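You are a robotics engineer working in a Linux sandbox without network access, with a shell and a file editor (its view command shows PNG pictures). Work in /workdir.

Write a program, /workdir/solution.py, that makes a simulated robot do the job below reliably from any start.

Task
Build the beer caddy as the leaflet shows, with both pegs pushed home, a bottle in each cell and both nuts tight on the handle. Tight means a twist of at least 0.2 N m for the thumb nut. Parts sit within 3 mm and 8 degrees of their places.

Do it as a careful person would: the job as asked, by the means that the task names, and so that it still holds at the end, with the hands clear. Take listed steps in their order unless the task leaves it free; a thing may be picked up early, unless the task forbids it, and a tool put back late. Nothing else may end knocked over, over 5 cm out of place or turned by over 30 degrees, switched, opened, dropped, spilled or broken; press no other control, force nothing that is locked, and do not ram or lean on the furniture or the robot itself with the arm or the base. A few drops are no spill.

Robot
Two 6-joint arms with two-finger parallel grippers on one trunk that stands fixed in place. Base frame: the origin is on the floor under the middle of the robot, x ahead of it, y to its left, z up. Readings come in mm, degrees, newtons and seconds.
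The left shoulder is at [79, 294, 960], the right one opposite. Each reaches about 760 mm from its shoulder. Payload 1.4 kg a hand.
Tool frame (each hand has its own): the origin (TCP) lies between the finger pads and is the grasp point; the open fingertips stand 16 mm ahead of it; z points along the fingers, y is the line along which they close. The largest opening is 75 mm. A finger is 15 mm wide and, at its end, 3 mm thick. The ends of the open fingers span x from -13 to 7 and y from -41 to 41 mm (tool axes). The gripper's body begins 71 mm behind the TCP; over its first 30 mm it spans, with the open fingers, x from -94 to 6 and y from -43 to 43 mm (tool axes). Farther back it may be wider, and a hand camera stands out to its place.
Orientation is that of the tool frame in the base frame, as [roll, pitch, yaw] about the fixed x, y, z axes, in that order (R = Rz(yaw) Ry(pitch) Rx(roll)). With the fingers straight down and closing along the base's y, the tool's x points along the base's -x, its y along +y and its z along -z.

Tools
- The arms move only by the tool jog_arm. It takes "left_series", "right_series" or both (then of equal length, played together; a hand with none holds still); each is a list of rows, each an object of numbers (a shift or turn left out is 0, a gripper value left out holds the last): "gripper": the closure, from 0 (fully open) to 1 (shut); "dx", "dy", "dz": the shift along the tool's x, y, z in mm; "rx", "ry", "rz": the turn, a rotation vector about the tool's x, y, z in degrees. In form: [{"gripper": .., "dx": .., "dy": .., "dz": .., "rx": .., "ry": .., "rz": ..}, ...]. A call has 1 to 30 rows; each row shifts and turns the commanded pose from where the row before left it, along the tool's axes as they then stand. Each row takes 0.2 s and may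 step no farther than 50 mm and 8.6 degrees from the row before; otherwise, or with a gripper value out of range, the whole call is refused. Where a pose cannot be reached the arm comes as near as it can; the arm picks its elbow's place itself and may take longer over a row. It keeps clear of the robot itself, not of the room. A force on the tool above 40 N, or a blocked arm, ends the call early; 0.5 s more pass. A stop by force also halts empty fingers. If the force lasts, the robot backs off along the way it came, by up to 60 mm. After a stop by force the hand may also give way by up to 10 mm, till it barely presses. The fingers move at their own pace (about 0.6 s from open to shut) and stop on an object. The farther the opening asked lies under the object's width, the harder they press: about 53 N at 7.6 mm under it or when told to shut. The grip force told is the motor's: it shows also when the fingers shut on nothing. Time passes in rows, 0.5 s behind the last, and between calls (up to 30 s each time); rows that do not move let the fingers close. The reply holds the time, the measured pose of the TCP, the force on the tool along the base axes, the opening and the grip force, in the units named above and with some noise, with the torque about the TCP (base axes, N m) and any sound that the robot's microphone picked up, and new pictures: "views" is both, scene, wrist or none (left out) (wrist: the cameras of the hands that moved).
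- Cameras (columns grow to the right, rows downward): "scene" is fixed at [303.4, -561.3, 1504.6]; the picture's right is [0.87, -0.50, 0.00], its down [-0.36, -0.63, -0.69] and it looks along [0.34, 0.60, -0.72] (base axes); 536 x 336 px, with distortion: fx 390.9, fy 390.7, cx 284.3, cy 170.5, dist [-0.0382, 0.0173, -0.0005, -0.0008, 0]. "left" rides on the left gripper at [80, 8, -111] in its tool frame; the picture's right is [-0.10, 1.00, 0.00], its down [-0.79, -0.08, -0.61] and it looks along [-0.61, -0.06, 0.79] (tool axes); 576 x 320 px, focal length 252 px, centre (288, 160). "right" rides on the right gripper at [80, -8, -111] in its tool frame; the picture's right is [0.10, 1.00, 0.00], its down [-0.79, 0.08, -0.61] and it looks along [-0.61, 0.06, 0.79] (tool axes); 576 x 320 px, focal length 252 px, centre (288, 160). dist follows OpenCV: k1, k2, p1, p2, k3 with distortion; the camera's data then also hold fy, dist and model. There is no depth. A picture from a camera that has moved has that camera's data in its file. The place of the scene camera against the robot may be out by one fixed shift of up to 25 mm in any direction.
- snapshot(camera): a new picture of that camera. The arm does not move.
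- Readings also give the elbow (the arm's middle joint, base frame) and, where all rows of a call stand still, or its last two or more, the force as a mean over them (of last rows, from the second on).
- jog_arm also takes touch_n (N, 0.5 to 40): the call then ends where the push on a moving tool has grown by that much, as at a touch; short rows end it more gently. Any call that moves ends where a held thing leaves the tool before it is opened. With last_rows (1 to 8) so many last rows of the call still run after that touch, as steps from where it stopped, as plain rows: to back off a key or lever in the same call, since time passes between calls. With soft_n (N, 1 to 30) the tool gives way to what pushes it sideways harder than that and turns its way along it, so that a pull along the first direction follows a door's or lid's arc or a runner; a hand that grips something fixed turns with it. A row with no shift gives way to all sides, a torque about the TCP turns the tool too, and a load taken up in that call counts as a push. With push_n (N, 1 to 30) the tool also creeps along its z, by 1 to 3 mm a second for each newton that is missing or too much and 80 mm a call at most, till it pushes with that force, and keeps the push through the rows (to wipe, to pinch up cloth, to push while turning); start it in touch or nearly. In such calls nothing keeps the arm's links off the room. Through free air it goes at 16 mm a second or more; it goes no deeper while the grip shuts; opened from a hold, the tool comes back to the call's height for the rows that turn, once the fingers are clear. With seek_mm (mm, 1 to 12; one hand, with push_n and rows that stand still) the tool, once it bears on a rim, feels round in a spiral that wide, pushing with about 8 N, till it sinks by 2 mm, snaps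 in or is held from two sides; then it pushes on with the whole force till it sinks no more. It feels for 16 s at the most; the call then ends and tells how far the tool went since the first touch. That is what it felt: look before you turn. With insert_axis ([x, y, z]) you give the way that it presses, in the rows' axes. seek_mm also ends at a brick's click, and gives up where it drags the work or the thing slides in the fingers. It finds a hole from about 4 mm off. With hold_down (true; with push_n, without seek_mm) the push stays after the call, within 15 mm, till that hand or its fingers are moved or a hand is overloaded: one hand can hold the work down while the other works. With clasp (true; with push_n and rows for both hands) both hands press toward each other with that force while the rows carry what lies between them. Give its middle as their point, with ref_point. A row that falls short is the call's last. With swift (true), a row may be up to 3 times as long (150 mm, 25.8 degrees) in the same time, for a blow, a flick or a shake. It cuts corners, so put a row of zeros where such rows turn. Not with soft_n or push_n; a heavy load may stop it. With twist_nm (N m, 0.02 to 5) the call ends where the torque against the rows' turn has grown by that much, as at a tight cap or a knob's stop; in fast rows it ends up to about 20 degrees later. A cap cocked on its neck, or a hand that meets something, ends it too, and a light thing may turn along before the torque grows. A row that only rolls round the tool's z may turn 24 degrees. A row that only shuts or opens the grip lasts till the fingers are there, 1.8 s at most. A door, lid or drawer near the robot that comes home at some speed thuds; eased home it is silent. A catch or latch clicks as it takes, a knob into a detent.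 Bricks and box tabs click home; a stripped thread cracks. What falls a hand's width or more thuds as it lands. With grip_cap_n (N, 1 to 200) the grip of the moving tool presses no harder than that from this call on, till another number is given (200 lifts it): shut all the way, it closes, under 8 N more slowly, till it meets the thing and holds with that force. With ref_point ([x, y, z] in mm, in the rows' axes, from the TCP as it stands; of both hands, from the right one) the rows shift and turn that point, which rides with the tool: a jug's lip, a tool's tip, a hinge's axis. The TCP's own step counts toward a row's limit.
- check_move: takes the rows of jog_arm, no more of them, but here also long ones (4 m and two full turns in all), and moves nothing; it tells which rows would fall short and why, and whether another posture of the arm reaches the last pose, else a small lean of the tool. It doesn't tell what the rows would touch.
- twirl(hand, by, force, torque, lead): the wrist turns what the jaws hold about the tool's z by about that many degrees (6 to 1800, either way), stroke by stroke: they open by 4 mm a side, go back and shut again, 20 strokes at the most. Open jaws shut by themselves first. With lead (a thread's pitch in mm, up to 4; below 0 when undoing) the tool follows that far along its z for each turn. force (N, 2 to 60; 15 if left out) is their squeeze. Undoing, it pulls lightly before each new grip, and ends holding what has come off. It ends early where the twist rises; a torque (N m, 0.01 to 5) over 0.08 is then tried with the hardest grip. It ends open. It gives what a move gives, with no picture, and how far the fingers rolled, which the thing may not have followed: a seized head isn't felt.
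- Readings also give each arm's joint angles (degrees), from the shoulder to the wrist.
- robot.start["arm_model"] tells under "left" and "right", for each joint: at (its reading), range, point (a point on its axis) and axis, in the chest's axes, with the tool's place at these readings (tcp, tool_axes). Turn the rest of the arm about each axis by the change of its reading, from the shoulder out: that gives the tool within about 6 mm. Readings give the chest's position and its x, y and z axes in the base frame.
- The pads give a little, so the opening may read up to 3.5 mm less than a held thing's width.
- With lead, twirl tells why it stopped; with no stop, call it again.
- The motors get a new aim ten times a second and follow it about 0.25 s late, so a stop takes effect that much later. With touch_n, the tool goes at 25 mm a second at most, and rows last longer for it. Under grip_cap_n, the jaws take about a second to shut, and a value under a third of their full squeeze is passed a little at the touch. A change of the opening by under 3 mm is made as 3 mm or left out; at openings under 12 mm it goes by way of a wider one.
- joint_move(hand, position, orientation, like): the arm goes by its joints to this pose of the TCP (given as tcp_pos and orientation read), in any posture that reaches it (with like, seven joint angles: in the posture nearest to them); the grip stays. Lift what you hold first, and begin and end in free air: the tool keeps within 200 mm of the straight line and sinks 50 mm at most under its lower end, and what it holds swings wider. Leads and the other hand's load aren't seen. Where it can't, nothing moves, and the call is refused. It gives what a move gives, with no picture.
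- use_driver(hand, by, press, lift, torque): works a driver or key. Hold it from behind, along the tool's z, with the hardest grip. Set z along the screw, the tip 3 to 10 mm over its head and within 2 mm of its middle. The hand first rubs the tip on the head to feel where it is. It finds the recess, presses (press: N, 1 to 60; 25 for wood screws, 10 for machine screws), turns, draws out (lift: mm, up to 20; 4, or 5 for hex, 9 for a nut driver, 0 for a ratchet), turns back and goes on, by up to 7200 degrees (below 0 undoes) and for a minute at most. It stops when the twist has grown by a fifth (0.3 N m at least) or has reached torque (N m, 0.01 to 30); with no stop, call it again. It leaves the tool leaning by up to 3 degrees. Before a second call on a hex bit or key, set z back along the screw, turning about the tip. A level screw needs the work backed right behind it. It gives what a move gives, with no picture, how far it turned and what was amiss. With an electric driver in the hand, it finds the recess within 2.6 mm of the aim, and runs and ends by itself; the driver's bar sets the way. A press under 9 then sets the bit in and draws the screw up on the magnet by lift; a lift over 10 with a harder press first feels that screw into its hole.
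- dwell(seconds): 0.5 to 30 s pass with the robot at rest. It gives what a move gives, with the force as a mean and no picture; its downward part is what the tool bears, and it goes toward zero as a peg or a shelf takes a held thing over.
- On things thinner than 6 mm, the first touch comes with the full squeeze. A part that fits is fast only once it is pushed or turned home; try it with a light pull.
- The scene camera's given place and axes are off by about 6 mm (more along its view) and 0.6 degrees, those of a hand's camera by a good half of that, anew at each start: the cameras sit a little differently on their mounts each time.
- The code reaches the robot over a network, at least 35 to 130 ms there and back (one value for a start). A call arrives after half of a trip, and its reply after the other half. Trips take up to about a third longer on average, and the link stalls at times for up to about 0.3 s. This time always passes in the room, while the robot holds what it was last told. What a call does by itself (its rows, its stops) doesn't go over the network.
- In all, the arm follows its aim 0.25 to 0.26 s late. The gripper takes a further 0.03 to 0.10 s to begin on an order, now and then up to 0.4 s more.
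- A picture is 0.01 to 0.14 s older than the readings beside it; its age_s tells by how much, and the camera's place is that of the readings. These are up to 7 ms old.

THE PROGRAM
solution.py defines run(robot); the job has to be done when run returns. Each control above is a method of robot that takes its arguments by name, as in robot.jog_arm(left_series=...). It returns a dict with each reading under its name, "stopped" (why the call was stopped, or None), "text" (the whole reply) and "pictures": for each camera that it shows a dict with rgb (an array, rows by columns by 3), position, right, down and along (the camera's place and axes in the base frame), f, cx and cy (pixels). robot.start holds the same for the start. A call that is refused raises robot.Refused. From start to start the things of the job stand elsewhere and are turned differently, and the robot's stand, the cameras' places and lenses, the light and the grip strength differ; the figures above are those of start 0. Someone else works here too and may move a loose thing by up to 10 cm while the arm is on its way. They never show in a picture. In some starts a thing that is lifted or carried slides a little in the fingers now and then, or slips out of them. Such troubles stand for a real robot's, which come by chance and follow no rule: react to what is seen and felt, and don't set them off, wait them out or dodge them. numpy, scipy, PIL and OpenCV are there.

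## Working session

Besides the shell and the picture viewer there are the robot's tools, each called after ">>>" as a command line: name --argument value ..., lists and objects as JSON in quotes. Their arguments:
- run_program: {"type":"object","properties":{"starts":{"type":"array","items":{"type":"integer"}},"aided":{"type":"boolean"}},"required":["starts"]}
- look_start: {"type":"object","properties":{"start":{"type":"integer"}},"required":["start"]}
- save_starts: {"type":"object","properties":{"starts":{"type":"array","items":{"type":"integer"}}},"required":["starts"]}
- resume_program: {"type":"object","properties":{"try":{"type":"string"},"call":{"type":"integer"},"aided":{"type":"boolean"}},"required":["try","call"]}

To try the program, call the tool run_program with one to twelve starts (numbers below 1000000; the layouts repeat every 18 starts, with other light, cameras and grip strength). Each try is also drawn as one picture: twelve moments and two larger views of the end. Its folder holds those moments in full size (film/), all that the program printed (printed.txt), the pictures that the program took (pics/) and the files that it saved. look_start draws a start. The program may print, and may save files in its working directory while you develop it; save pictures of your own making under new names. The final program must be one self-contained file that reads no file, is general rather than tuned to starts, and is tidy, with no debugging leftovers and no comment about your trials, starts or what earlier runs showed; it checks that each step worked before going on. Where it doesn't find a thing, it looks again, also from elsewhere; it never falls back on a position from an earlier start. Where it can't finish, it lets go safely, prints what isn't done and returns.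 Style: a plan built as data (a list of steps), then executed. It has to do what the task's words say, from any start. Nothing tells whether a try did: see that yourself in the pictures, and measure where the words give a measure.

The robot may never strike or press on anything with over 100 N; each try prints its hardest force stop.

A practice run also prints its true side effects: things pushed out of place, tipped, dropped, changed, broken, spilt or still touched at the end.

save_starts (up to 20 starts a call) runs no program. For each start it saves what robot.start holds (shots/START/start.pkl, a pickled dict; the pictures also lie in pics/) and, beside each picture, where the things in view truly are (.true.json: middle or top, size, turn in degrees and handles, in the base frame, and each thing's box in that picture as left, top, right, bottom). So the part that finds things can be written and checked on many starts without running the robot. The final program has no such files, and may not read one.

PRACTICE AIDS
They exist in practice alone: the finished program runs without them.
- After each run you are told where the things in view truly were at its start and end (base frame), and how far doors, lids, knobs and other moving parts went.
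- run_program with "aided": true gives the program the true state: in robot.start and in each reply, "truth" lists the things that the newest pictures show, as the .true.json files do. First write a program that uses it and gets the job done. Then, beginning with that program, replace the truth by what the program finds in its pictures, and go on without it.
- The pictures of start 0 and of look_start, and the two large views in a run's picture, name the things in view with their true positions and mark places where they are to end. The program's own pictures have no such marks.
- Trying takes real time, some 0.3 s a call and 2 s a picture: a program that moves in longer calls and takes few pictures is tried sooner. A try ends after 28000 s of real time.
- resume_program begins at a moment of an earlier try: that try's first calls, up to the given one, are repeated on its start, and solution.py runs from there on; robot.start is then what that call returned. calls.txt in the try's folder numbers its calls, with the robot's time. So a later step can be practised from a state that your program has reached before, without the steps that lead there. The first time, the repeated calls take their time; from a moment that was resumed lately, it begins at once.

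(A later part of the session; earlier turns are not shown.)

```bash
cd /workdir; cat m5.out | cut -c1-330; for s in 27 29 31 32 35 34 25 19 20 22 23 24; do echo "--- $s"; grep -E "sits peg|^== state|slide|grasp.*board" runs/040_start$s/log.txt | awk '/step 2 /{f=1} f' | head -16 | cut -c1-150; done
```

```text
0 218s cpu, 1005s sim l:h l:floor @467,96,100 l:end l:end r:peg r:b r:peg l:end @413,86,-172 l:peg r:end @392,54,121 l:peg r:b r:peg l:slat l:slat r:notched l:forked l:b r:b l:b r:b l:h l:nut r:nut | 
1 827s cpu, 671s sim l:h l:peg l:nut l:floor @489,90,100 l:end l:end l:b r:b r:peg r:nut l:end @435,115,-170 r:end @435,89,113 l:peg r:peg l:slat l:slat r:notched l:forked l:b l:b l:b l:b l:b l:b l:b l:b | 5: there is no place to which the peg can be moved; 5: there is no place to which the peg can be moved; 10: the left arm has
2 367s cpu, 982s sim l:h r:nut r:floor @453,-4,97 l:end l:end r:peg r:b r:b r:peg l:end @416,-6,-171 r:end @385,8,121 r:peg r:peg l:slat l:slat r:notched l:forked l:b r:b r:b r:b l:h r:nut r:nut | 
3 470s cpu, 1048s sim l:h l:floor @426,33,94 l:end l:end r:peg r:peg r:b l:b r:peg l:end @364,4,-175 r:end @350,41,126 r:peg r:b r:b r:peg l:slat l:slat r:notched l:forked l:b r:b l:b r:b l:h l:nut r:nut | 
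4 370s cpu, 968s sim l:floor @402,108,103 l:end l:end r:b l:b r:nut r:peg l:end @384,76,-180 r:end @350,80,124 r:peg r:b r:peg l:slat l:slat r:notched l:forked l:b r:b l:b r:b l:h l:h r:nut r:nut | 
5 357s cpu, 1038s sim l:h l:floor @384,58,92 l:end l:end r:peg r:b r:b r:peg r:end @393,65,34 l:end @363,58,125 r:peg r:b r:b r:peg l:slat l:slat r:notched l:forked l:b l:b r:b r:b l:h l:nut r:nut | 
6 326s cpu, 1000s sim l:h l:nut r:floor @436,8,110 l:end l:end r:b r:peg r:end @458,-7,4 l:end @452,8,110 l:b r:peg r:b r:peg r:end @435,8,142 l:slat l:slat r:notched l:forked l:b r:b r:b r:b l:h l:nut r:nut | 
7 193s cpu, 1018s sim l:end l:end r:b r:peg l:b l:nut l:nut l:end @403,64,-166 l:b r:end @350,89,126 l:peg r:b r:peg l:slat l:slat r:notched l:forked l:b l:b l:b r:b l:h l:nut l:nut | 
8 164s cpu, 1001s sim l:end l:end r:b r:peg r:b r:b r:peg r:peg l:b l:end @400,18,-172 r:end @364,7,125 r:peg r:b r:peg l:slat l:slat r:notched l:forked l:b l:b r:b r:b l:h r:nut r:nut | 
9 102s cpu, 651s sim l:b r:peg l:h l:nut r:floor @451,58,108 l:end l:end r:b r:peg r:end @436,34,9 l:end @435,54,109 r:peg r:peg l:slat l:b l:slat r:notched l:forked l:b l:b l:b l:b l:b l:b l:b l:b | 10: the left arm has no free way; 10: the left arm has no free way; 10: the left arm has no free way; 10: the left arm has no free
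10 88s cpu, 1106s sim l:h l:floor @427,128,83 l:end l:end r:peg l:b r:peg l:b r:peg r:end @420,58,25 l:end @350,73,127 l:peg l:b r:b r:b r:peg l:slat l:slat r:notched l:forked l:b l:b l:b r:b l:h l:nut l:nut | 
11 79s cpu, 1031s sim l:h l:b r:nut r:floor @457,33,97 l:end l:end r:peg r:peg r:peg l:end @408,13,177 r:end @391,28,120 r:peg r:b r:peg l:slat l:slat r:notched l:forked l:b r:b l:b r:b l:h r:nut l:nut | 
12 106s cpu, 1155s sim l:h l:b l:peg l:nut l:floor @366,158,104 l:end l:end l:peg r:b r:peg l:nut l:end @387,93,-177 r:end @350,103,123 l:b r:peg r:b r:b r:peg l:slat l:slat r:notched l:forked l:b r:b l:b r:b l:h l:nut l:nut | 
13 92s cpu, 1001s sim l:end l:end r:b r:b r:peg l:h l:b l:end @377,10,165 r:peg r:end @352,8,125 r:peg r:b r:nut r:peg l:slat l:slat r:notched l:forked l:b r:b l:b r:b l:h r:nut r:nut | 
14 94s cpu, 977s sim l:h l:floor @426,33,94 l:end l:end r:b r:peg l:end @350,4,-171 r:end @350,18,127 l:b r:peg r:b r:peg l:slat l:slat r:notched l:forked l:b l:b l:b r:b l:h r:nut r:nut | 
15 100s cpu, 1026s sim l:b l:h l:floor @438,-22,91 l:end l:end r:peg r:b r:peg l:end @412,-17,-178 l:nut r:end @376,8,127 r:b r:peg r:b r:peg l:slat l:slat r:notched l:forked l:b l:b l:b r:b l:h r:nut l:nut | 
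16 95s cpu, 1023s sim l:h l:floor @446,118,95 l:end l:end l:b r:peg l:nut r:end @373,91,28 l:end @350,65,127 r:peg r:b r:peg l:slat l:slat r:notched l:forked l:b l:b l:b r:b l:h l:nut l:nut | 
17 94s cpu, 1047s sim l:h l:floor @432,96,100 l:end l:end l:b r:b r:peg l:end @413,66,-176 r:peg r:end @350,48,129 l:peg r:b r:nut r:peg l:slat l:slat r:notched l:forked l:b l:b l:b r:b l:h r:nut l:nut | 
--- 27
== state 61 t=104.2 step 2 True
   sits peg [ 0.64  4.64  0.65 21.04] [ 0.3  -0.    0.15] [ 0.2  -0.25  0.22]
== state 130 t=233.3 step 3 True
[164 323s] slide (array([478., -20., 740.]), 171)
[164 323s] grasp ('left', 'end board', array([671.,  51., 745.]), np.float64(2.1))
[198 394s] slide (array([425.,  46., 740.]), 110)
[198 394s] grasp ('right', 'end board', array([545., -28., 744.]), np.float64(1.5))
== state 211 t=418.0 step 4 True
   sits peg [ 0.86 10.4   0.74 32.53] [0.53 0.25 0.13] [ 0.41 -0.34  0.1 ]
   sits peg [0 0 0 0] [-0.19 -0.16 -0.05] [0.33 0.49 0.18]
   sits peg [ 0.47 36.42  0.    0.  ] [ 4.72  0.24 -0.4 ] [10.81  0.87  0.35]
   sits peg [ 0.43 30.99  0.    0.  ] [9.1 0.  0. ] [0. 0. 0.]
== state 294 t=582.7 trouble 5
   sits peg [0.   0.   0.85 8.49] [0.9  0.15 0.33] [ 0.3  -1.21  0.23]
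   sits peg [ 0.42 29.78  0.    0.  ] [ 9.1 -0.  -0. ] [ 0.  0. -0.]
   sits peg [ 0.72 34.79  0.    0.  ] [ 4.35  0.08 -0.14] [-8.79  0.79  0.27]
--- 29
== state 91 t=166.8 step 2 True
   sits peg [ 0.59 16.55  0.69 29.92] [-0.47  0.29 -0.32] [ 0.15 -0.16 -0.19]
== state 180 t=320.2 step 3 True
TROUBLE 4 Changed('the nut is not where it was') turn_round>move_caddy>slide_to>park>take>grasp>confirm
== state 199 t=395.8 trouble 4
[235 487s] slide (array([514., -35., 740.]), 172)
[235 487s] grasp ('left', 'end board', array([633.,  49., 744.]), np.float64(2.2))
[287 588s] slide (array([392.,  41., 740.]), 123)
[287 588s] grasp ('right', 'end board', array([580., -41., 744.]), np.float64(1.5))
== state 303 t=620.4 step 4 True
== state 317 t=643.9 trouble 5
   sits peg [ 0.86  5.81  0.71 29.98] [0.62 0.22 0.22] [-1.36 -0.19  0.03]
   sits peg [0.72 8.2  0.   0.  ] [ 4.78  0.01 -0.47] [10.21  0.56 -0.27]
   sits peg [ 0.31 35.49  0.24 31.84] [1.1 0.  0. ] [0. 0. 0.]
   sits peg [ 0.37 31.22  0.46 22.32] [ 5.6   0.08 -0.16] [10.61  0.45  0.07]
[363 733s] slide (array([392.,  22., 740.]), 5)
--- 31
== state 86 t=185.9 step 2 True
   sits peg [ 0.75  6.32  0.57 30.44] [ 0.29  0.1  -0.32] [ 0.09 -0.84  0.01]
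== state 155 t=319.5 step 3 True
[178 392s] slide (array([418.,  20., 740.]), 169)
[178 392s] grasp ('left', 'end board', array([624.,  66., 744.]), np.float64(1.4))
[226 486s] slide (array([350.,  20., 740.]), 126)
[226 486s] grasp ('right', 'end board', array([481.,  10., 744.]), np.float64(1.1))
== state 240 t=513.6 step 4 True
   sits peg [ 0.71  3.87  0.57 23.63] [ 0.43  0.19 -0.09] [ 1.34 -1.19 -0.39]
   sits peg [ 0.27 12.38  0.    0.  ] [-0.45 -0.03 -0.18] [1.16 1.46 0.12]
   sits peg [ 0.43 25.15  0.28 12.79] [1.1 0.  0. ] [0. 0. 0.]
   sits peg [ 0.47 29.8   0.55 16.61] [ 5.77  0.21 -0.52] [8.63 1.14 0.13]
[325 698s] slide (array([350.,  26., 740.]), -163)
[325 698s] grasp ('left', 'end board', array([315.,  73., 744.]), np.float64(1.3))
[342 757s] slide (array([350.,  21., 740.]), 127)
[342 757s] grasp ('right', 'end board', array([415.,  44., 744.]), np.float64(1.4))
--- 32
== state 96 t=179.4 step 2 True
   sits peg [ 0.89 10.03  0.68 22.64] [ 0.31 -0.18 -0.05] [ 0.43 -0.31  0.51]
== state 151 t=274.1 step 3 True
[186 364s] slide (array([423.,  22., 740.]), -178)
[186 364s] grasp ('left', 'end board', array([579.,  79., 744.]), np.float64(1.2))
[201 392s] slide (array([351.,  14., 740.]), 125)
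[201 392s] grasp ('right', 'end board', array([486.,  26., 744.]), np.float64(1.3))
== state 216 t=419.8 step 4 True
   sits peg [ 0.75 12.6   0.6  24.96] [-0.21 -0.1  -0.5 ] [-0.38 -1.09 -0.19]
   sits peg [0 0 0 0] [-0.4   0.18 -0.06] [0.38 0.26 0.31]
   sits peg [ 0.29 20.42  0.    0.  ] [1.1 0.  0. ] [0. 0. 0.]
   sits peg [ 0.42 32.97  0.52 18.43] [ 5.64  0.37 -0.47] [9.16 1.02 0.39]
== state 328 t=649.7 trouble 5
   sits peg [0 0 0 0] [-0.22 -0.27 -0.63] [-0.74 -1.15 -0.58]
   sits peg [ 0.79 14.27  0.    0.  ] [-0.37  0.01 -0.02] [-2.48 -0.03 -0.  ]
   sits peg [ 0.    0.    0.65 18.44] [ 5.63  0.26 -0.8 ] [11.96  2.27  0.44]
--- 35
== state 84 t=164.0 step 2 True
   sits peg [ 0.77 13.43  0.71 23.26] [ 0.49 -0.17 -0.51] [-0.11 -0.22  0.22]
== state 160 t=325.8 step 3 True
[160 326s] slide (array([459.,  85., 740.]), 13)
[160 326s] grasp ('right', 'end board', array([476., 182., 744.]), np.float64(1.9))
[197 428s] slide (array([350.,  58., 740.]), 124)
[197 428s] grasp ('left', 'end board', array([398.,  68., 744.]), np.float64(2.0))
== state 211 t=460.3 step 4 True
== state 215 t=465.9 trouble 5
== state 221 t=475.2 trouble 5
== state 297 t=655.4 trouble 5
== state 297 t=655.4 step 5 False
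== state 299 t=661.4 end
--- 34
== state 79 t=151.0 step 2 True
   sits peg [ 0.75 24.57  0.48 27.23] [-0.02  0.23  0.06] [ 7.73 -0.19  0.2 ]
   sits peg [ 0.6  25.59  0.68 27.7 ] [ 0.   -0.09 -0.67] [-0.12 -1.14  0.38]
== state 187 t=349.2 step 3 True
[205 406s] slide (array([402., 114., 740.]), -169)
[205 406s] grasp ('left', 'end board', array([468., 198., 744.]), np.float64(1.3))
[240 486s] slide (array([351.,  78., 740.]), 127)
[240 486s] grasp ('right', 'end board', array([464., 131., 744.]), np.float64(1.5))
== state 251 t=506.5 step 4 True
   sits peg [ 0.6   4.49  0.44 23.57] [ 0.48 -0.07 -0.19] [ 3.33 -0.37  0.04]
   sits peg [ 0.55  4.67  0.62 41.58] [ 0.92 -0.1   0.04] [-2.12 -2.09  0.11]
   sits peg [0.79 7.24 0.   0.  ] [-0.11  0.05 -0.81] [8.72 1.41 0.41]
   sits peg [ 0.26 30.93  0.53 28.98] [ 6.23  0.5  -0.57] [9.23 1.62 0.4 ]
   sits peg [ 0.39 34.63  0.65 26.37] [ 6.44  0.21 -0.33] [7.07 0.75 0.04]
[344 694s] slide (array([376.,  82., 740.]), -168)
[344 694s] grasp ('left', 'end board', array([315., 128., 744.]), np.float64(1.4))
--- 25
== state 76 t=161.8 step 2 True
== state 82 t=174.2 trouble 3
   sits peg [ 0.8   7.45  0.75 29.56] [ 0.74 -0.1  -0.02] [-0.52 -0.5   0.22]
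== state 181 t=371.6 step 3 True
[217 466s] slide (array([433., 101., 740.]), -1)
[217 466s] grasp ('right', 'end board', array([481., 184., 745.]), np.float64(1.9))
[285 620s] slide (array([375., 122., 740.]), 94)
[285 620s] grasp ('left', 'end board', array([374., 102., 744.]), np.float64(1.2))
== state 299 t=648.3 step 4 True
   sits peg [ 0.87 21.16  0.72 27.6 ] [-0.13 -0.1  -0.24] [ 1.1  -0.49  0.37]
   sits peg [0 0 0 0] [-0.62 -0.01  0.09] [0.59 0.61 0.15]
   sits peg [ 0.51 28.83  0.    0.  ] [-1.42 -0.15 -0.02] [-8.35  0.23 -0.6 ]
   sits peg [ 0.47 37.    0.    0.  ] [ 9.93 -0.17 -0.11] [-5.89  0.19  0.63]
[431 896s] slide (array([350.,  74., 740.]), -175)
[431 896s] grasp ('left', 'end board', array([378., 188., 744.]), np.float64(1.2))
[447 946s] slide (array([350.,  76., 740.]), 124)
--- 19
== state 117 t=220.7 step 2 True
   sits peg [ 0.69  4.2   0.76 24.34] [0.42 0.01 0.09] [ 2.05 -0.54  0.44]
== state 226 t=437.4 step 3 True
[246 492s] slide (array([453.,  28., 740.]), 172)
[246 492s] grasp ('left', 'end board', array([504., 123., 744.]), np.float64(1.8))
[259 518s] slide (array([440.,  33., 740.]), 113)
[259 518s] grasp ('right', 'end board', array([522.,  23., 744.]), np.float64(1.3))
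== state 273 t=545.7 step 4 True
   sits peg [ 0.77  5.27  0.71 31.77] [ 0.31 -0.03  0.19] [-0.03 -0.41  0.18]
   sits peg [0.27 8.84 0.   0.  ] [-0.15  0.05  0.1 ] [-1.88  0.32  0.47]
   sits peg [ 0.43 22.76  0.27 30.46] [1.1 0.  0. ] [0. 0. 0.]
   sits peg [ 0.54 24.53  0.51 30.05] [ 6.82  0.19 -0.73] [9.65 1.88 0.99]
[371 736s] slide (array([441.,  44., 740.]), 14)
[371 736s] grasp ('right', 'end board', array([409.,  88., 744.]), np.float64(1.2))
TROUBLE 5 Changed('the nut is not where it was') lock>turn_round>move_caddy>slide_to>park>take>grasp>confirm
== state 389 t=795.0 trouble 5
--- 20
== state 66 t=116.9 step 2 True
== state 109 t=206.5 trouble 3
   sits peg [ 0.49 23.86  0.52 32.03] [ 0.03 -0.27 -0.39] [-0.13 -1.22  0.63]
== state 160 t=317.9 step 3 True
[192 385s] slide (array([495.,  26., 740.]), 159)
[192 385s] grasp ('right', 'end board', array([591.,  18., 744.]), np.float64(1.8))
[262 535s] slide (array([372.,  12., 740.]), 125)
[262 535s] grasp ('right', 'end board', array([557.,  -4., 744.]), np.float64(1.1))
== state 275 t=557.9 step 4 True
== state 299 t=608.6 trouble 5
   sits peg [ 0.72 14.41  0.77 27.43] [ 0.39 -0.45 -0.24] [-1.05 -0.98  0.15]
   sits peg [0 0 0 0] [-0.    0.35 -0.47] [0.1  1.27 0.71]
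   sits peg [ 0.17 30.55  0.47 31.67] [ 4.32  0.19 -0.36] [10.73  0.7   0.52]
   sits peg [ 0.37 31.07  0.45 31.87] [ 4.04  0.08 -0.29] [10.23  1.    0.65]
== state 394 t=806.8 trouble 5
== state 418 t=823.8 step 5 False
--- 22
== state 80 t=142.5 step 2 True
   sits peg [ 0.86 12.57  0.79 31.63] [ 0.16 -0.23  0.07] [ 0.47 -0.59  0.28]
== state 165 t=316.4 step 3 True
[198 423s] slide (array([355.,  77., 740.]), -168)
[198 423s] grasp ('left', 'end board', array([408., 169., 744.]), np.float64(1.2))
[212 451s] slide (array([350.,  59., 740.]), 127)
[212 451s] grasp ('right', 'end board', array([422.,  95., 744.]), np.float64(1.4))
== state 228 t=478.5 step 4 True
== state 329 t=705.2 trouble 5
== state 329 t=705.2 step 5 False
== state 331 t=709.7 end
--- 23
== state 96 t=182.7 step 2 True
[117 241s] slide (array([367.,  44., 740.]), 120)
[117 241s] grasp ('right', 'end board', array([409., -17., 744.]), np.float64(0.9))
== state 137 t=279.0 trouble 3
== state 156 t=323.1 trouble 3
   sits peg [ 0.76  4.09  0.64 24.12] [ 0.67 -0.    0.2 ] [-0.22 -0.44  0.05]
== state 299 t=610.1 step 3 True
[299 610s] slide (array([366.,  37., 740.]), -171)
[299 610s] grasp ('left', 'end board', array([335., 104., 744.]), np.float64(1.3))
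[314 680s] slide (array([354.,  48., 740.]), 124)
[314 680s] grasp ('right', 'end board', array([433.,  47., 744.]), np.float64(1.3))
== state 330 t=708.7 step 4 True
   sits peg [ 0.75  9.92  0.73 18.7 ] [ 0.41 -0.04 -0.43] [-0.36 -0.6   0.05]
   sits peg [0 0 0 0] [-0.79  0.05  0.14] [1.31 0.59 0.11]
   sits peg [ 0.16 32.48  0.19 20.77] [1.1 0.  0. ] [0. 0. 0.]
   sits peg [ 0.41 32.75  0.54 22.25] [ 9.27  0.47 -0.26] [5.51 0.74 0.62]
--- 24
== state 76 t=138.2 step 2 True
== state 80 t=144.2 trouble 3
   sits peg [ 0.76  6.85  0.67 27.8 ] [ 0.87 -0.02 -0.15] [-0.16 -0.84  0.56]
== state 164 t=281.5 step 3 True
[200 376s] slide (array([523., -21., 740.]), -2)
[200 376s] grasp ('right', 'end board', array([596.,  25., 744.]), np.float64(1.6))
[215 407s] slide (array([428.,  13., 740.]), 117)
[215 407s] grasp ('left', 'end board', array([457., -20., 744.]), np.float64(2.1))
== state 229 t=437.6 step 4 True
   sits peg [ 0.76  4.8   0.78 37.29] [0.78 0.35 0.1 ] [ 0.82 -0.68 -0.15]
   sits peg [0 0 0 0] [-0.73  0.11 -0.01] [0.96 1.4  0.65]
   sits peg [ 0.59 39.78  0.    0.  ] [ 4.78 -0.15 -0.24] [ 3.07  0.39 -0.49]
   sits peg [ 0.6  39.98  0.71  7.  ] [ 4.58 -0.31 -0.27] [-11.05   0.83  -0.85]
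[311 600s] slide (array([429.,   3., 740.]), 0)
[311 600s] grasp ('right', 'end board', array([401.,  75., 744.]), np.float64(1.1))
[325 634s] slide (array([428.,  13., 740.]), 115)
```

```bash
cd /workdir && for s in 18 39 28 30 33 27 29 31 32 35 34 25; do echo "--- $s"; grep -E "sits peg|^== state|slide|grasp.*board" runs/039_start$s/log.txt | awk '/step 3 /{f=1} f' | head -11 | cut -c1-130; done; ls runs | grep -E "^03[4-8]" | tr '\n' ' '
```

```text
--- 18
== state 170 t=297.6 step 3 True
[170 298s] slide (array([460.,  98., 740.]), -164)
[170 298s] grasp ('left', 'end board', array([565., 161., 744.]), np.float64(1.2))
[187 344s] slide (array([402.,  96., 740.]), 116)
[187 344s] grasp ('right', 'end board', array([396.,  78., 744.]), np.float64(1.3))
== state 203 t=372.6 step 4 True
   sits peg [ 0.75 11.84  0.65 30.33] [ 0.35  0.33 -0.12] [ 2.41 -0.24 -0.26]
   sits peg [0.51 6.73 0.   0.  ] [ 3.34 -0.42  0.35] [ 0.4  -0.29 -0.34]
   sits peg [ 0.31 24.2   0.    0.  ] [1.1 0.  0. ] [0. 0. 0.]
   sits peg [ 0.71 35.52  0.    0.  ] [ 4.84  0.18 -0.1 ] [-3.92  0.99 -0.13]
[283 514s] slide (array([402.,  65., 740.]), -158)
--- 39
== state 148 t=253.7 step 3 True
[148 254s] slide (array([397.,  59., 740.]), 175)
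[148 254s] grasp ('left', 'end board', array([438.,  31., 744.]), np.float64(0.9))
[163 298s] slide (array([350.,  52., 740.]), 126)
[163 298s] grasp ('right', 'end board', array([330.,  67., 744.]), np.float64(1.0))
== state 178 t=325.4 step 4 True
   sits peg [ 0.77  6.86  0.72 24.08] [-0.25  0.16 -0.44] [-1.89 -1.03 -0.26]
   sits peg [0 0 0 0] [ 0.09  0.27 -0.68] [-0.24  1.31  0.33]
   sits peg [ 0.57 32.74  0.    0.  ] [ 0.33 -0.09 -0.02] [-13.78   0.14  -0.07]
== state 275 t=495.9 step 5 True
== state 307 t=547.4 step 6 True
--- 28
== state 162 t=287.6 step 3 True
[181 338s] slide (array([411., 159., 740.]), -155)
[181 338s] grasp ('left', 'end board', array([458., 105., 744.]), np.float64(1.0))
[227 431s] slide (array([350.,  88., 740.]), 127)
[227 431s] grasp ('right', 'end board', array([351., 132., 744.]), np.float64(1.4))
== state 241 t=457.6 step 4 True
   sits peg [ 0.72 10.38  0.72 25.5 ] [ 0.41 -0.01  0.01] [ 0.87 -0.5  -0.19]
   sits peg [0 0 0 0] [ 0.15 -0.3   0.1 ] [-1.09  0.4  -0.22]
   sits peg [ 0.4  27.56  0.61 17.91] [ 0.33  0.33 -0.19] [-9.69  0.24  0.26]
== state 358 t=678.0 step 5 True
== state 398 t=752.8 step 6 True
--- 30
== state 242 t=438.1 step 3 True
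[242 438s] slide (array([431., 116., 740.]), -161)
[242 438s] grasp ('left', 'end board', array([487.,  88., 744.]), np.float64(1.1))
[296 574s] slide (array([350., 113., 740.]), 123)
[296 574s] grasp ('right', 'end board', array([375.,  96., 744.]), np.float64(1.3))
== state 313 t=605.5 step 4 True
   sits peg [ 0.75 10.4   0.63 29.03] [0.34 0.28 0.15] [-0.13 -0.65  0.14]
   sits peg [0 0 0 0] [ 0.28 -0.14 -0.69] [2.01 0.84 0.19]
   sits peg [ 0.3  30.97  0.54 29.07] [ 1.18  0.18 -0.22] [10.92  0.42 -0.4 ]
   sits peg [ 0.48 31.7   0.45 34.15] [ 1.44 -0.43 -0.56] [10.6   1.28 -0.38]
== state 399 t=774.6 trouble 5
--- 33
== state 274 t=485.5 step 3 True
[312 575s] slide (array([386., -34., 740.]), -160)
[312 575s] grasp ('left', 'end board', array([387.,  66., 744.]), np.float64(1.2))
[326 602s] slide (array([371.,  -2., 740.]), 119)
[326 602s] grasp ('right', 'end board', array([325., -58., 744.]), np.float64(1.2))
== state 341 t=631.0 step 4 True
   sits peg [ 0.89  4.61  0.64 24.  ] [0.45 0.13 0.04] [ 1.   -0.65 -0.12]
   sits peg [0 0 0 0] [ 0.05 -0.09 -0.26] [-0.55  1.02 -0.14]
   sits peg [ 0.55 36.87  0.    0.  ] [ 5.14  0.1  -0.24] [10.74  1.1   0.49]
   sits peg [ 0.55 36.77  0.    0.  ] [ 6.09 -0.26 -0.09] [ 4.16  0.08 -0.53]
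[386 708s] slide (array([364.,   3., 740.]), -164)
--- 27
== state 124 t=215.1 step 3 True
[141 254s] slide (array([548.,  18., 740.]), -165)
[141 254s] grasp ('left', 'end board', array([618., -70., 744.]), np.float64(1.5))
TROUBLE 4 Changed("the caddy's path is not free") turn_round>move_caddy>slide_to
== state 156 t=283.5 trouble 4
[175 335s] slide (array([449., -13., 740.]), 157)
[175 335s] grasp ('left', 'end board', array([489.,   1., 744.]), np.float64(1.1))
[206 394s] slide (array([425.,  60., 740.]), 112)
[206 394s] grasp ('right', 'end board', array([514., -36., 744.]), np.float64(1.1))
== state 220 t=418.6 step 4 True
== state 322 t=650.5 trouble 5
--- 29
--- 31
== state 147 t=271.2 step 3 True
[201 383s] slide (array([350.,  -0., 740.]), 127)
[201 383s] grasp ('left', 'end board', array([495.,  37., 744.]), np.float64(1.6))
== state 216 t=411.9 step 4 True
   sits peg [ 0.    0.    0.24 29.86] [0. 0. 0.] [0. 0. 0.]
   sits peg [ 0.08 15.67  0.2  29.81] [-1.1  0.   0. ] [0. 0. 0.]
   sits peg [ 0.72 21.8   0.57 44.24] [-22.93  -0.39  -1.16] [ 1.86 -2.38  0.2 ]
== state 326 t=642.3 trouble 5
   sits peg [ 0.8  22.09  0.64 42.24] [-23.    -0.59  -1.33] [ 1.6  -3.91  0.19]
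   sits peg [ 0.28  4.87  0.1  46.04] [-1.1  0.   0. ] [0. 0. 0.]
   sits peg [ 0.23  5.66  0.47 33.01] [-23.56   0.09  -0.18] [-0.15 -0.84 -0.32]
--- 32
== state 225 t=462.9 step 3 True
[225 463s] slide (array([374.,  33., 740.]), -178)
[225 463s] grasp ('left', 'end board', array([402.,  44., 744.]), np.float64(1.2))
[240 505s] slide (array([350.,  56., 740.]), 126)
[240 505s] grasp ('right', 'end board', array([312.,  30., 744.]), np.float64(1.0))
== state 253 t=527.7 step 4 True
   sits peg [ 0.    0.    0.2  31.85] [0. 0. 0.] [0. 0. 0.]
   sits peg [ 0.19 14.79  0.12 27.93] [-1.1  0.   0. ] [0. 0. 0.]
   sits peg [ 0.6  17.47  0.62 56.07] [-23.5    0.32  -1.16] [ 4.14 -2.79 -0.05]
== state 360 t=758.7 trouble 5
   sits peg [ 0.62 21.99  0.65 49.73] [-23.33   0.41  -1.33] [-0.51 -4.28  0.41]
--- 35
== state 193 t=387.6 step 3 True
[193 388s] slide (array([400., 113., 740.]), -167)
[193 388s] grasp ('left', 'end board', array([427.,  36., 744.]), np.float64(1.1))
[226 458s] slide (array([350.,  48., 740.]), 127)
[226 458s] grasp ('right', 'end board', array([339.,  98., 744.]), np.float64(1.1))
== state 242 t=488.6 step 4 True
   sits peg [ 0.    0.    0.21 29.58] [0. 0. 0.] [0. 0. 0.]
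   sits peg [ 0.1  16.43  0.14 18.11] [-1.1  0.   0. ] [0. 0. 0.]
   sits peg [ 0.7  12.7   0.52 41.78] [-24.85   0.32  -0.2 ] [-5.7  -0.6  -0.66]
== state 408 t=836.4 trouble 5
   sits peg [ 0.62 12.67  0.54 42.21] [-24.69   0.48  -0.37] [-5.17 -0.76 -0.56]
--- 34
== state 200 t=362.6 step 3 True
[220 412s] slide (array([415.,  81., 740.]), 178)
[220 412s] grasp ('left', 'end board', array([497.,  81., 744.]), np.float64(1.2))
[270 527s] slide (array([356.,  72., 740.]), 124)
[270 527s] grasp ('right', 'end board', array([349.,  85., 744.]), np.float64(1.1))
== state 285 t=555.8 step 4 True
   sits peg [ 0.68  7.35  0.71 29.59] [ 0.74  0.35 -0.24] [-0.   -0.83  0.1 ]
   sits peg [0.62 9.07 0.   0.  ] [ 0.12 -0.26 -0.26] [10.23  1.51 -0.01]
== state 359 t=670.4 step 5 True
== state 391 t=729.3 step 6 True
== state 426 t=797.6 step 7 True
--- 25
== state 213 t=450.4 step 3 True
[248 541s] slide (array([417.,  65., 740.]), -178)
[248 541s] grasp ('left', 'end board', array([459.,  47., 745.]), np.float64(1.2))
[298 636s] slide (array([350.,  89., 740.]), 122)
[298 636s] grasp ('right', 'end board', array([357.,  61., 745.]), np.float64(1.1))
== state 315 t=668.3 step 4 True
   sits peg [ 0.72 13.89  0.71 23.17] [ 0.37 -0.14 -0.42] [-1.13 -0.85  0.13]
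   sits peg [0 0 0 0] [ 1.91  0.25 -0.61] [0.21 0.59 0.57]
   sits peg [ 0.42 30.14  0.43 24.9 ] [1.1 0.  0. ] [0. 0. 0.]
   sits peg [ 0.52 37.8   0.55 23.92] [ 3.79  0.05 -0.49] [-7.77  1.73 -0.31]
[416 858s] slide (array([352.,  84., 740.]), -170)
034_start0 034_start10 034_start11 034_start12 034_start13 034_start14 034_start15 034_start16 034_start17 034_start21 034_start6 034_start9 035_start14 036_start11 036_start6 037_start6 038_start11 
```

View /workdir/runs/040_start35/film.png

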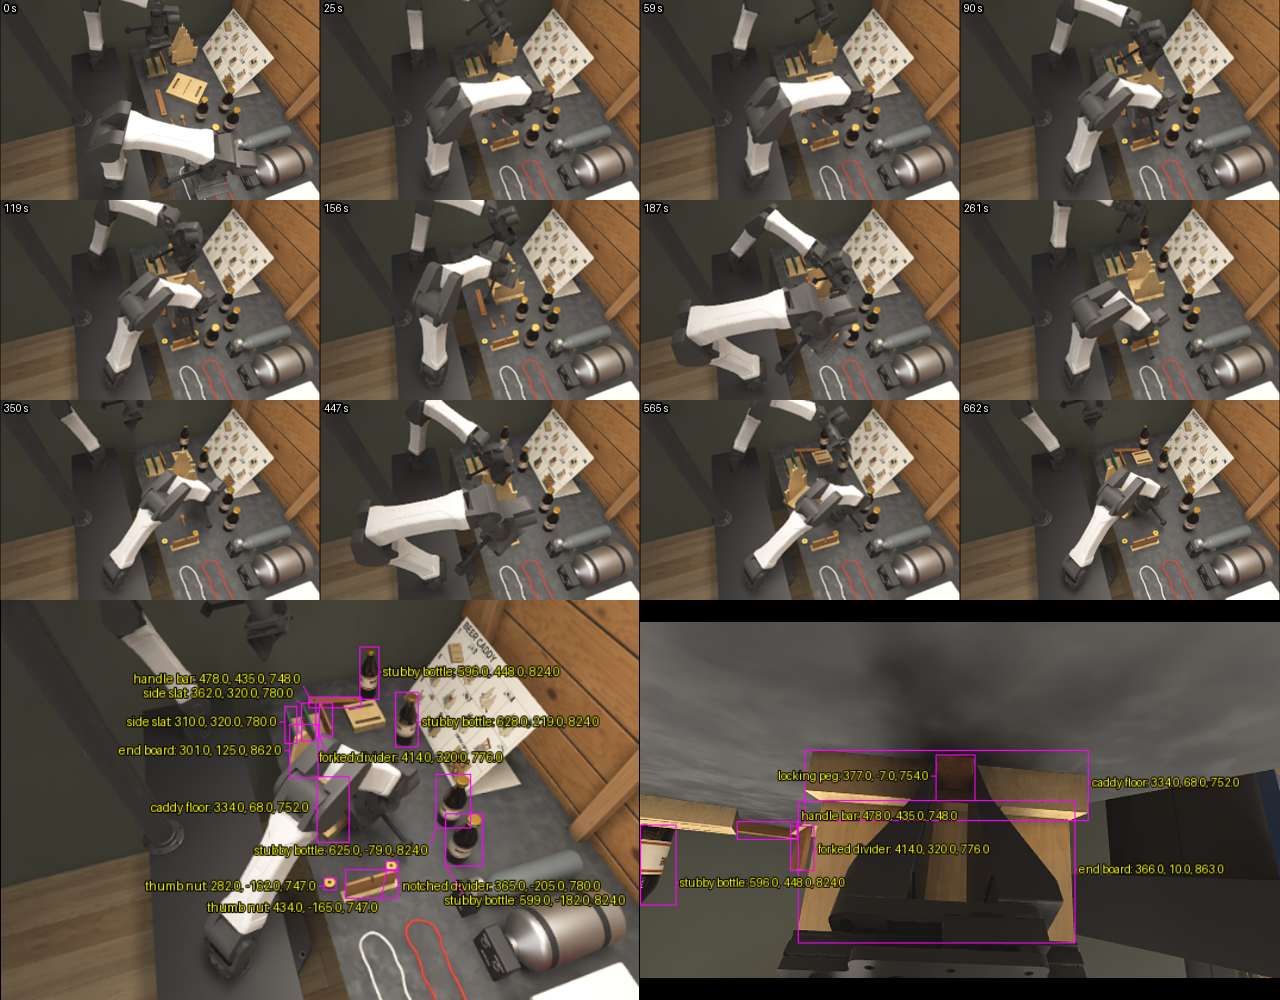

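```bash
cd /workdir && sed -n 60,207p src/p2_shapes.py; cat u17.py
```

```text
        return self

    def turned(self, profile, axis, material, rims=()):
        """A round piece from (level, radius) pairs; rims are the indices of its sharp circles."""
        for (z0, r0), (z1, r1) in zip(profile, profile[1:]):
            ends = [lift(ring(r0), axis, z0), lift(ring(r1), axis, z1)]
            self.solids.append(solid(np.vstack(ends), material))
            self.rounds.append((axis, z0, r0, z1, r1))
        for level, radius in (profile[i] for i in rims):
            self.outline(lift(ring(radius * 1.005, 20), axis, level))
        return self

    def inside(self, points):
        hit = np.zeros(points.shape[:-1], bool)
        for piece in self.solids:
            hit |= (points @ piece.normals.T <= piece.offsets).all(-1)
        return hit

    def finish(self):
        """Spreads points along the edges, leaving out seams between the solids."""
        self.corners = np.vstack([piece.corners for piece in self.solids])
        points, tangents, labels = [np.zeros((0, 3))], [np.zeros((0, 3))], [np.zeros(0, int)]
        for label, (a, b) in enumerate(self.lines):
            count = max(1, round(norm(b - a) / self.spacing))
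            points.append(a + np.outer((np.arange(count) + 0.5) / count, b - a))
            tangents.append(np.tile(unit(b - a), (count, 1)))
            labels.append(np.full(count, label))
        points, tangents, labels = np.vstack(points), np.vstack(tangents), np.concatenate(labels)
        across = unit(np.cross(tangents, [0.31, 0.53, 0.79]))
        around = ring(0.4, 16) @ np.stack([across, np.cross(tangents, across)], axis=1)
        filled = self.inside(points[:, None] + around).sum(1)
        mouths = np.zeros(len(points), bool)
        for piece in self.solids:
            if piece.material == HOLE:
                mouths |= (points @ piece.normals.T <= piece.offsets + 0.1).all(1)
        keep = mouths | ((filled != 8) & (filled < 15))
        self.points, self.tangents, self.labels = points[keep], tangents[keep], labels[keep]
        return self

    def edge_points(self, eye):
        """Edge points, their directions and their edges' numbers, as seen from a point."""
        points, tangents, labels = [self.points], [self.tangents], [self.labels]
        for number, (axis, z0, r0, z1, r1) in enumerate(self.rounds):
            seen, slope = np.delete(eye, axis), (r1 - r0) / (z1 - z0)
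            cosine = (r0 + slope * (eye[axis] - z0)) / max(norm(seen), 1e-6)
            if abs(cosine) >= 1:
                continue
            count = max(1, round((z1 - z0) / self.spacing))
            for way in (0, 1):
                angle = np.arctan2(seen[1], seen[0]) + (2 * way - 1) * np.arccos(cosine)
                out = np.array([[np.cos(angle), np.sin(angle)]])
                a, b = lift(r0 * out, axis, z0)[0], lift(r1 * out, axis, z1)[0]
                points.append(a + np.outer((np.arange(count) + 0.5) / count, b - a))
                tangents.append(np.tile(unit(b - a), (count, 1)))
                labels.append(np.full(count, len(self.lines) + 2 * number + way))
        return np.vstack(points), np.vstack(tangents), np.concatenate(labels)


def span(size, middle=0.0):
    return middle - size / 2, middle + size / 2


def floor_shape():
    shape = Shape().box(span(184), span(160), (0, 24), PALE)
    for end in (-1, 1):
        shape.hole(rectangle(*span(12.8, 66 * end), *span(80.8)), 2, 24)
        shape.hole(ring(4.25, 12, (0, 14)), 0, 92 * end)
    return shape.hole(rectangle(*span(6.8), *span(120.4)), 2, 24)


def board_shape():
    shape = Shape().box(span(12), span(80), (0, 20), PALE).box((-6, 1), span(156), (20, 104), PALE)
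    for across in ((-78, -69.2), (-60, 60), (69.2, 78)):
        shape.box((1, 6), across, (20, 104), PALE)
    shape.prism([(-52, 104), (52, 104), (15, 205), (-15, 205)], 0, -6, 6, PALE)
    return shape.turned([(205, 3), (237, 3)], 2, STEEL)


def divider_shape(whole, cut):
    shape = Shape().box(span(119), span(6), whole, BROWN)
    return shape.box((-59.5, -3.5), span(6), cut, BROWN).box((3.5, 59.5), span(6), cut, BROWN)


def handle_shape():
    shape = Shape().box(span(168), span(26), (0, 16), BROWN)
    return shape.hole(ring(3.7, 12, (-66, 0)), 2, 16).hole(ring(3.7, 12, (66, 0)), 2, 16)


def bottle_shape():
    shape = Shape().turned([(0, 27), (40, 27)], 2, GLASS, [1]).turned([(40, 27), (80, 27)], 2, UNKNOWN, [1])
    shape.turned([(80, 27), (100, 27), (120, 19.3), (140, 11.7), (158, 11.7)], 2, GLASS)
    return shape.turned([(158, 15), (168, 15)], 2, BRASS, [0, 1])


FINGER_TIP = np.array([(5.5, .1, 15.7), (5.5, 2.9, 15.7), (-5.4, .1, 15.7), (-5.4, 2, 15.7), (-17.3, .1, 2.6)])


def finger_shape(way):
    """A finger, with its pad in the plane y = 0; way tells on which side of it the finger lies."""
    shape, mirror = Shape(4), np.array([1, way, 1])
    tip = FINGER_TIP * mirror
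    knee = np.array([(6.1, 7.4, -11.7), (6.1, 1.6, -11.7), (-29.1, .6, -11.7), (-29.1, 5, -11.7)]) * mirror
    root = np.array([(7.4, 22.7, -52), (7.4, 4, -52), (-46.4, 1.8, -31), (-71, 4, -52), (-71, 20, -52)]) * mirror
    shape.solids += [solid(np.vstack([tip, knee]), ROBOT), solid(np.vstack([knee, root]), ROBOT)]
    shape.lines += [(tip[1], knee[0]), (knee[0], root[0]), (tip[0], tip[1]), (tip[0], tip[2]),
                    (tip[2], tip[4]), (tip[4], knee[2]), (knee[2], root[2])]
    return shape.box((-92, 7.5), sorted((4 * way, 24 * way)), (-70, -52), ROBOT, edges=False)


def hand_shape(side):
    shape = Shape().box((-94, 7), span(90), (-101, -70), ROBOT, edges=False)
    shape.box((-20, 7), sorted((0, 45 * side)), (-76, -62), ROBOT, edges=False)
    return shape.box((-74, -14), span(60), (-195, -101), ROBOT, edges=False)


def camera_shape(side):
    shape = Shape().box((74, 104), span(30, 8 * side), (-136, -106), ROBOT, edges=False)
    return shape.box((-14, 74), span(14, 4 * side), (-128, -112), ROBOT, edges=False)


SHAPES = {name: shape.finish() for name, shape in {
    "floor": floor_shape(),
    "end board": board_shape(),
    "peg": Shape(3).box((-30, -8), span(18), span(18), BROWN).turned(
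        [(-8, 3.9), (26, 3.9), (30, 2.4)], 0, BROWN, [2]),
    "slat": Shape().box(span(129), span(8), (0, 72), GREEN),
    "notched divider": divider_shape((0, 40), (40, 72)),
    "forked divider": divider_shape((32, 64), (0, 32)),
    "bottle": bottle_shape(),
    "handle": handle_shape(),
    "nut": Shape(3).turned([(0, 7.8), (4, 7.8)], 2, BRASS, [0]).turned(
        [(4, 12.5), (14, 12.5)], 2, BRASS, [0, 1]).hole(ring(3.4), 2, 14),
    "board rack": Shape().box(span(104), span(100), (0, 23.6), PALE),
    "slat rack": Shape().box(span(124), span(146), (0, 13.8), PALE),
    "divider stand": Shape().box(span(133.5), span(27.5), (0, 13.8), PALE),
    "turning space": Shape().prism(ring(135, 16), 2, 0, 100, PALE, edges=False),
    "finger +": finger_shape(1), "finger -": finger_shape(-1),
    "left hand": hand_shape(1), "right hand": hand_shape(-1),
    "left camera": camera_shape(1), "right camera": camera_shape(-1),
    "link": Shape().box(span(310), span(70), span(70), ROBOT, edges=False),
    "wrist": Shape().prism(ring(31, 12, (37, 0)), 2, -30, 90, ROBOT, edges=False).prism(
        [(-67, -20), (-37, -30), (37, 30), (37, 90), (3, 90), (-67, 20)], 1, -32, 32, ROBOT, edges=False),
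}.items()}


def gripper_bodies(hand, opening):
    return [(SHAPES["finger +"], frame((0, opening / 2, 0))), (SHAPES["finger -"], frame((0, -opening / 2, 0))),
            (SHAPES[hand + " hand"], frame()), (SHAPES[hand + " camera"], frame())]
from tr import *
import sys
ims=[]
for a in sys.argv[1:]:
    d,ns=a.split(':')
    for n in map(int,ns.split(',')):
        w,hand,view,watched=loadview(f'runs/{d}/w{n:04d}.pkl')
        t=watched[0]; c=view.project(apply(inv(w.pose(w.camera[hand])),apply(w.pose(t),(-19,0,0)))[None])[0]
        o=cv2.imread(f'runs/{d}/o{n:04d}.jpg'); x,y=int(863-c[0]*1.5),int(479-c[1]*1.5)
        r=cv2.resize(view.rgb[::-1,::-1,::-1].copy(),(864,480),interpolation=cv2.INTER_CUBIC); r=(255*(r/255.)**0.6).astype(np.uint8)
        for o in (r,o):
            o=np.pad(o,((70,70),(70,70),(0,0))); im=cv2.resize(o[y:y+140,x:x+140],(420,420),interpolation=cv2.INTER_CUBIC); cv2.putText(im,f'{d} {n} {hand}',(4,18),0,0.6,(0,255,255),2); ims.append(im)
sheet(ims,4,'v/a.png')
```

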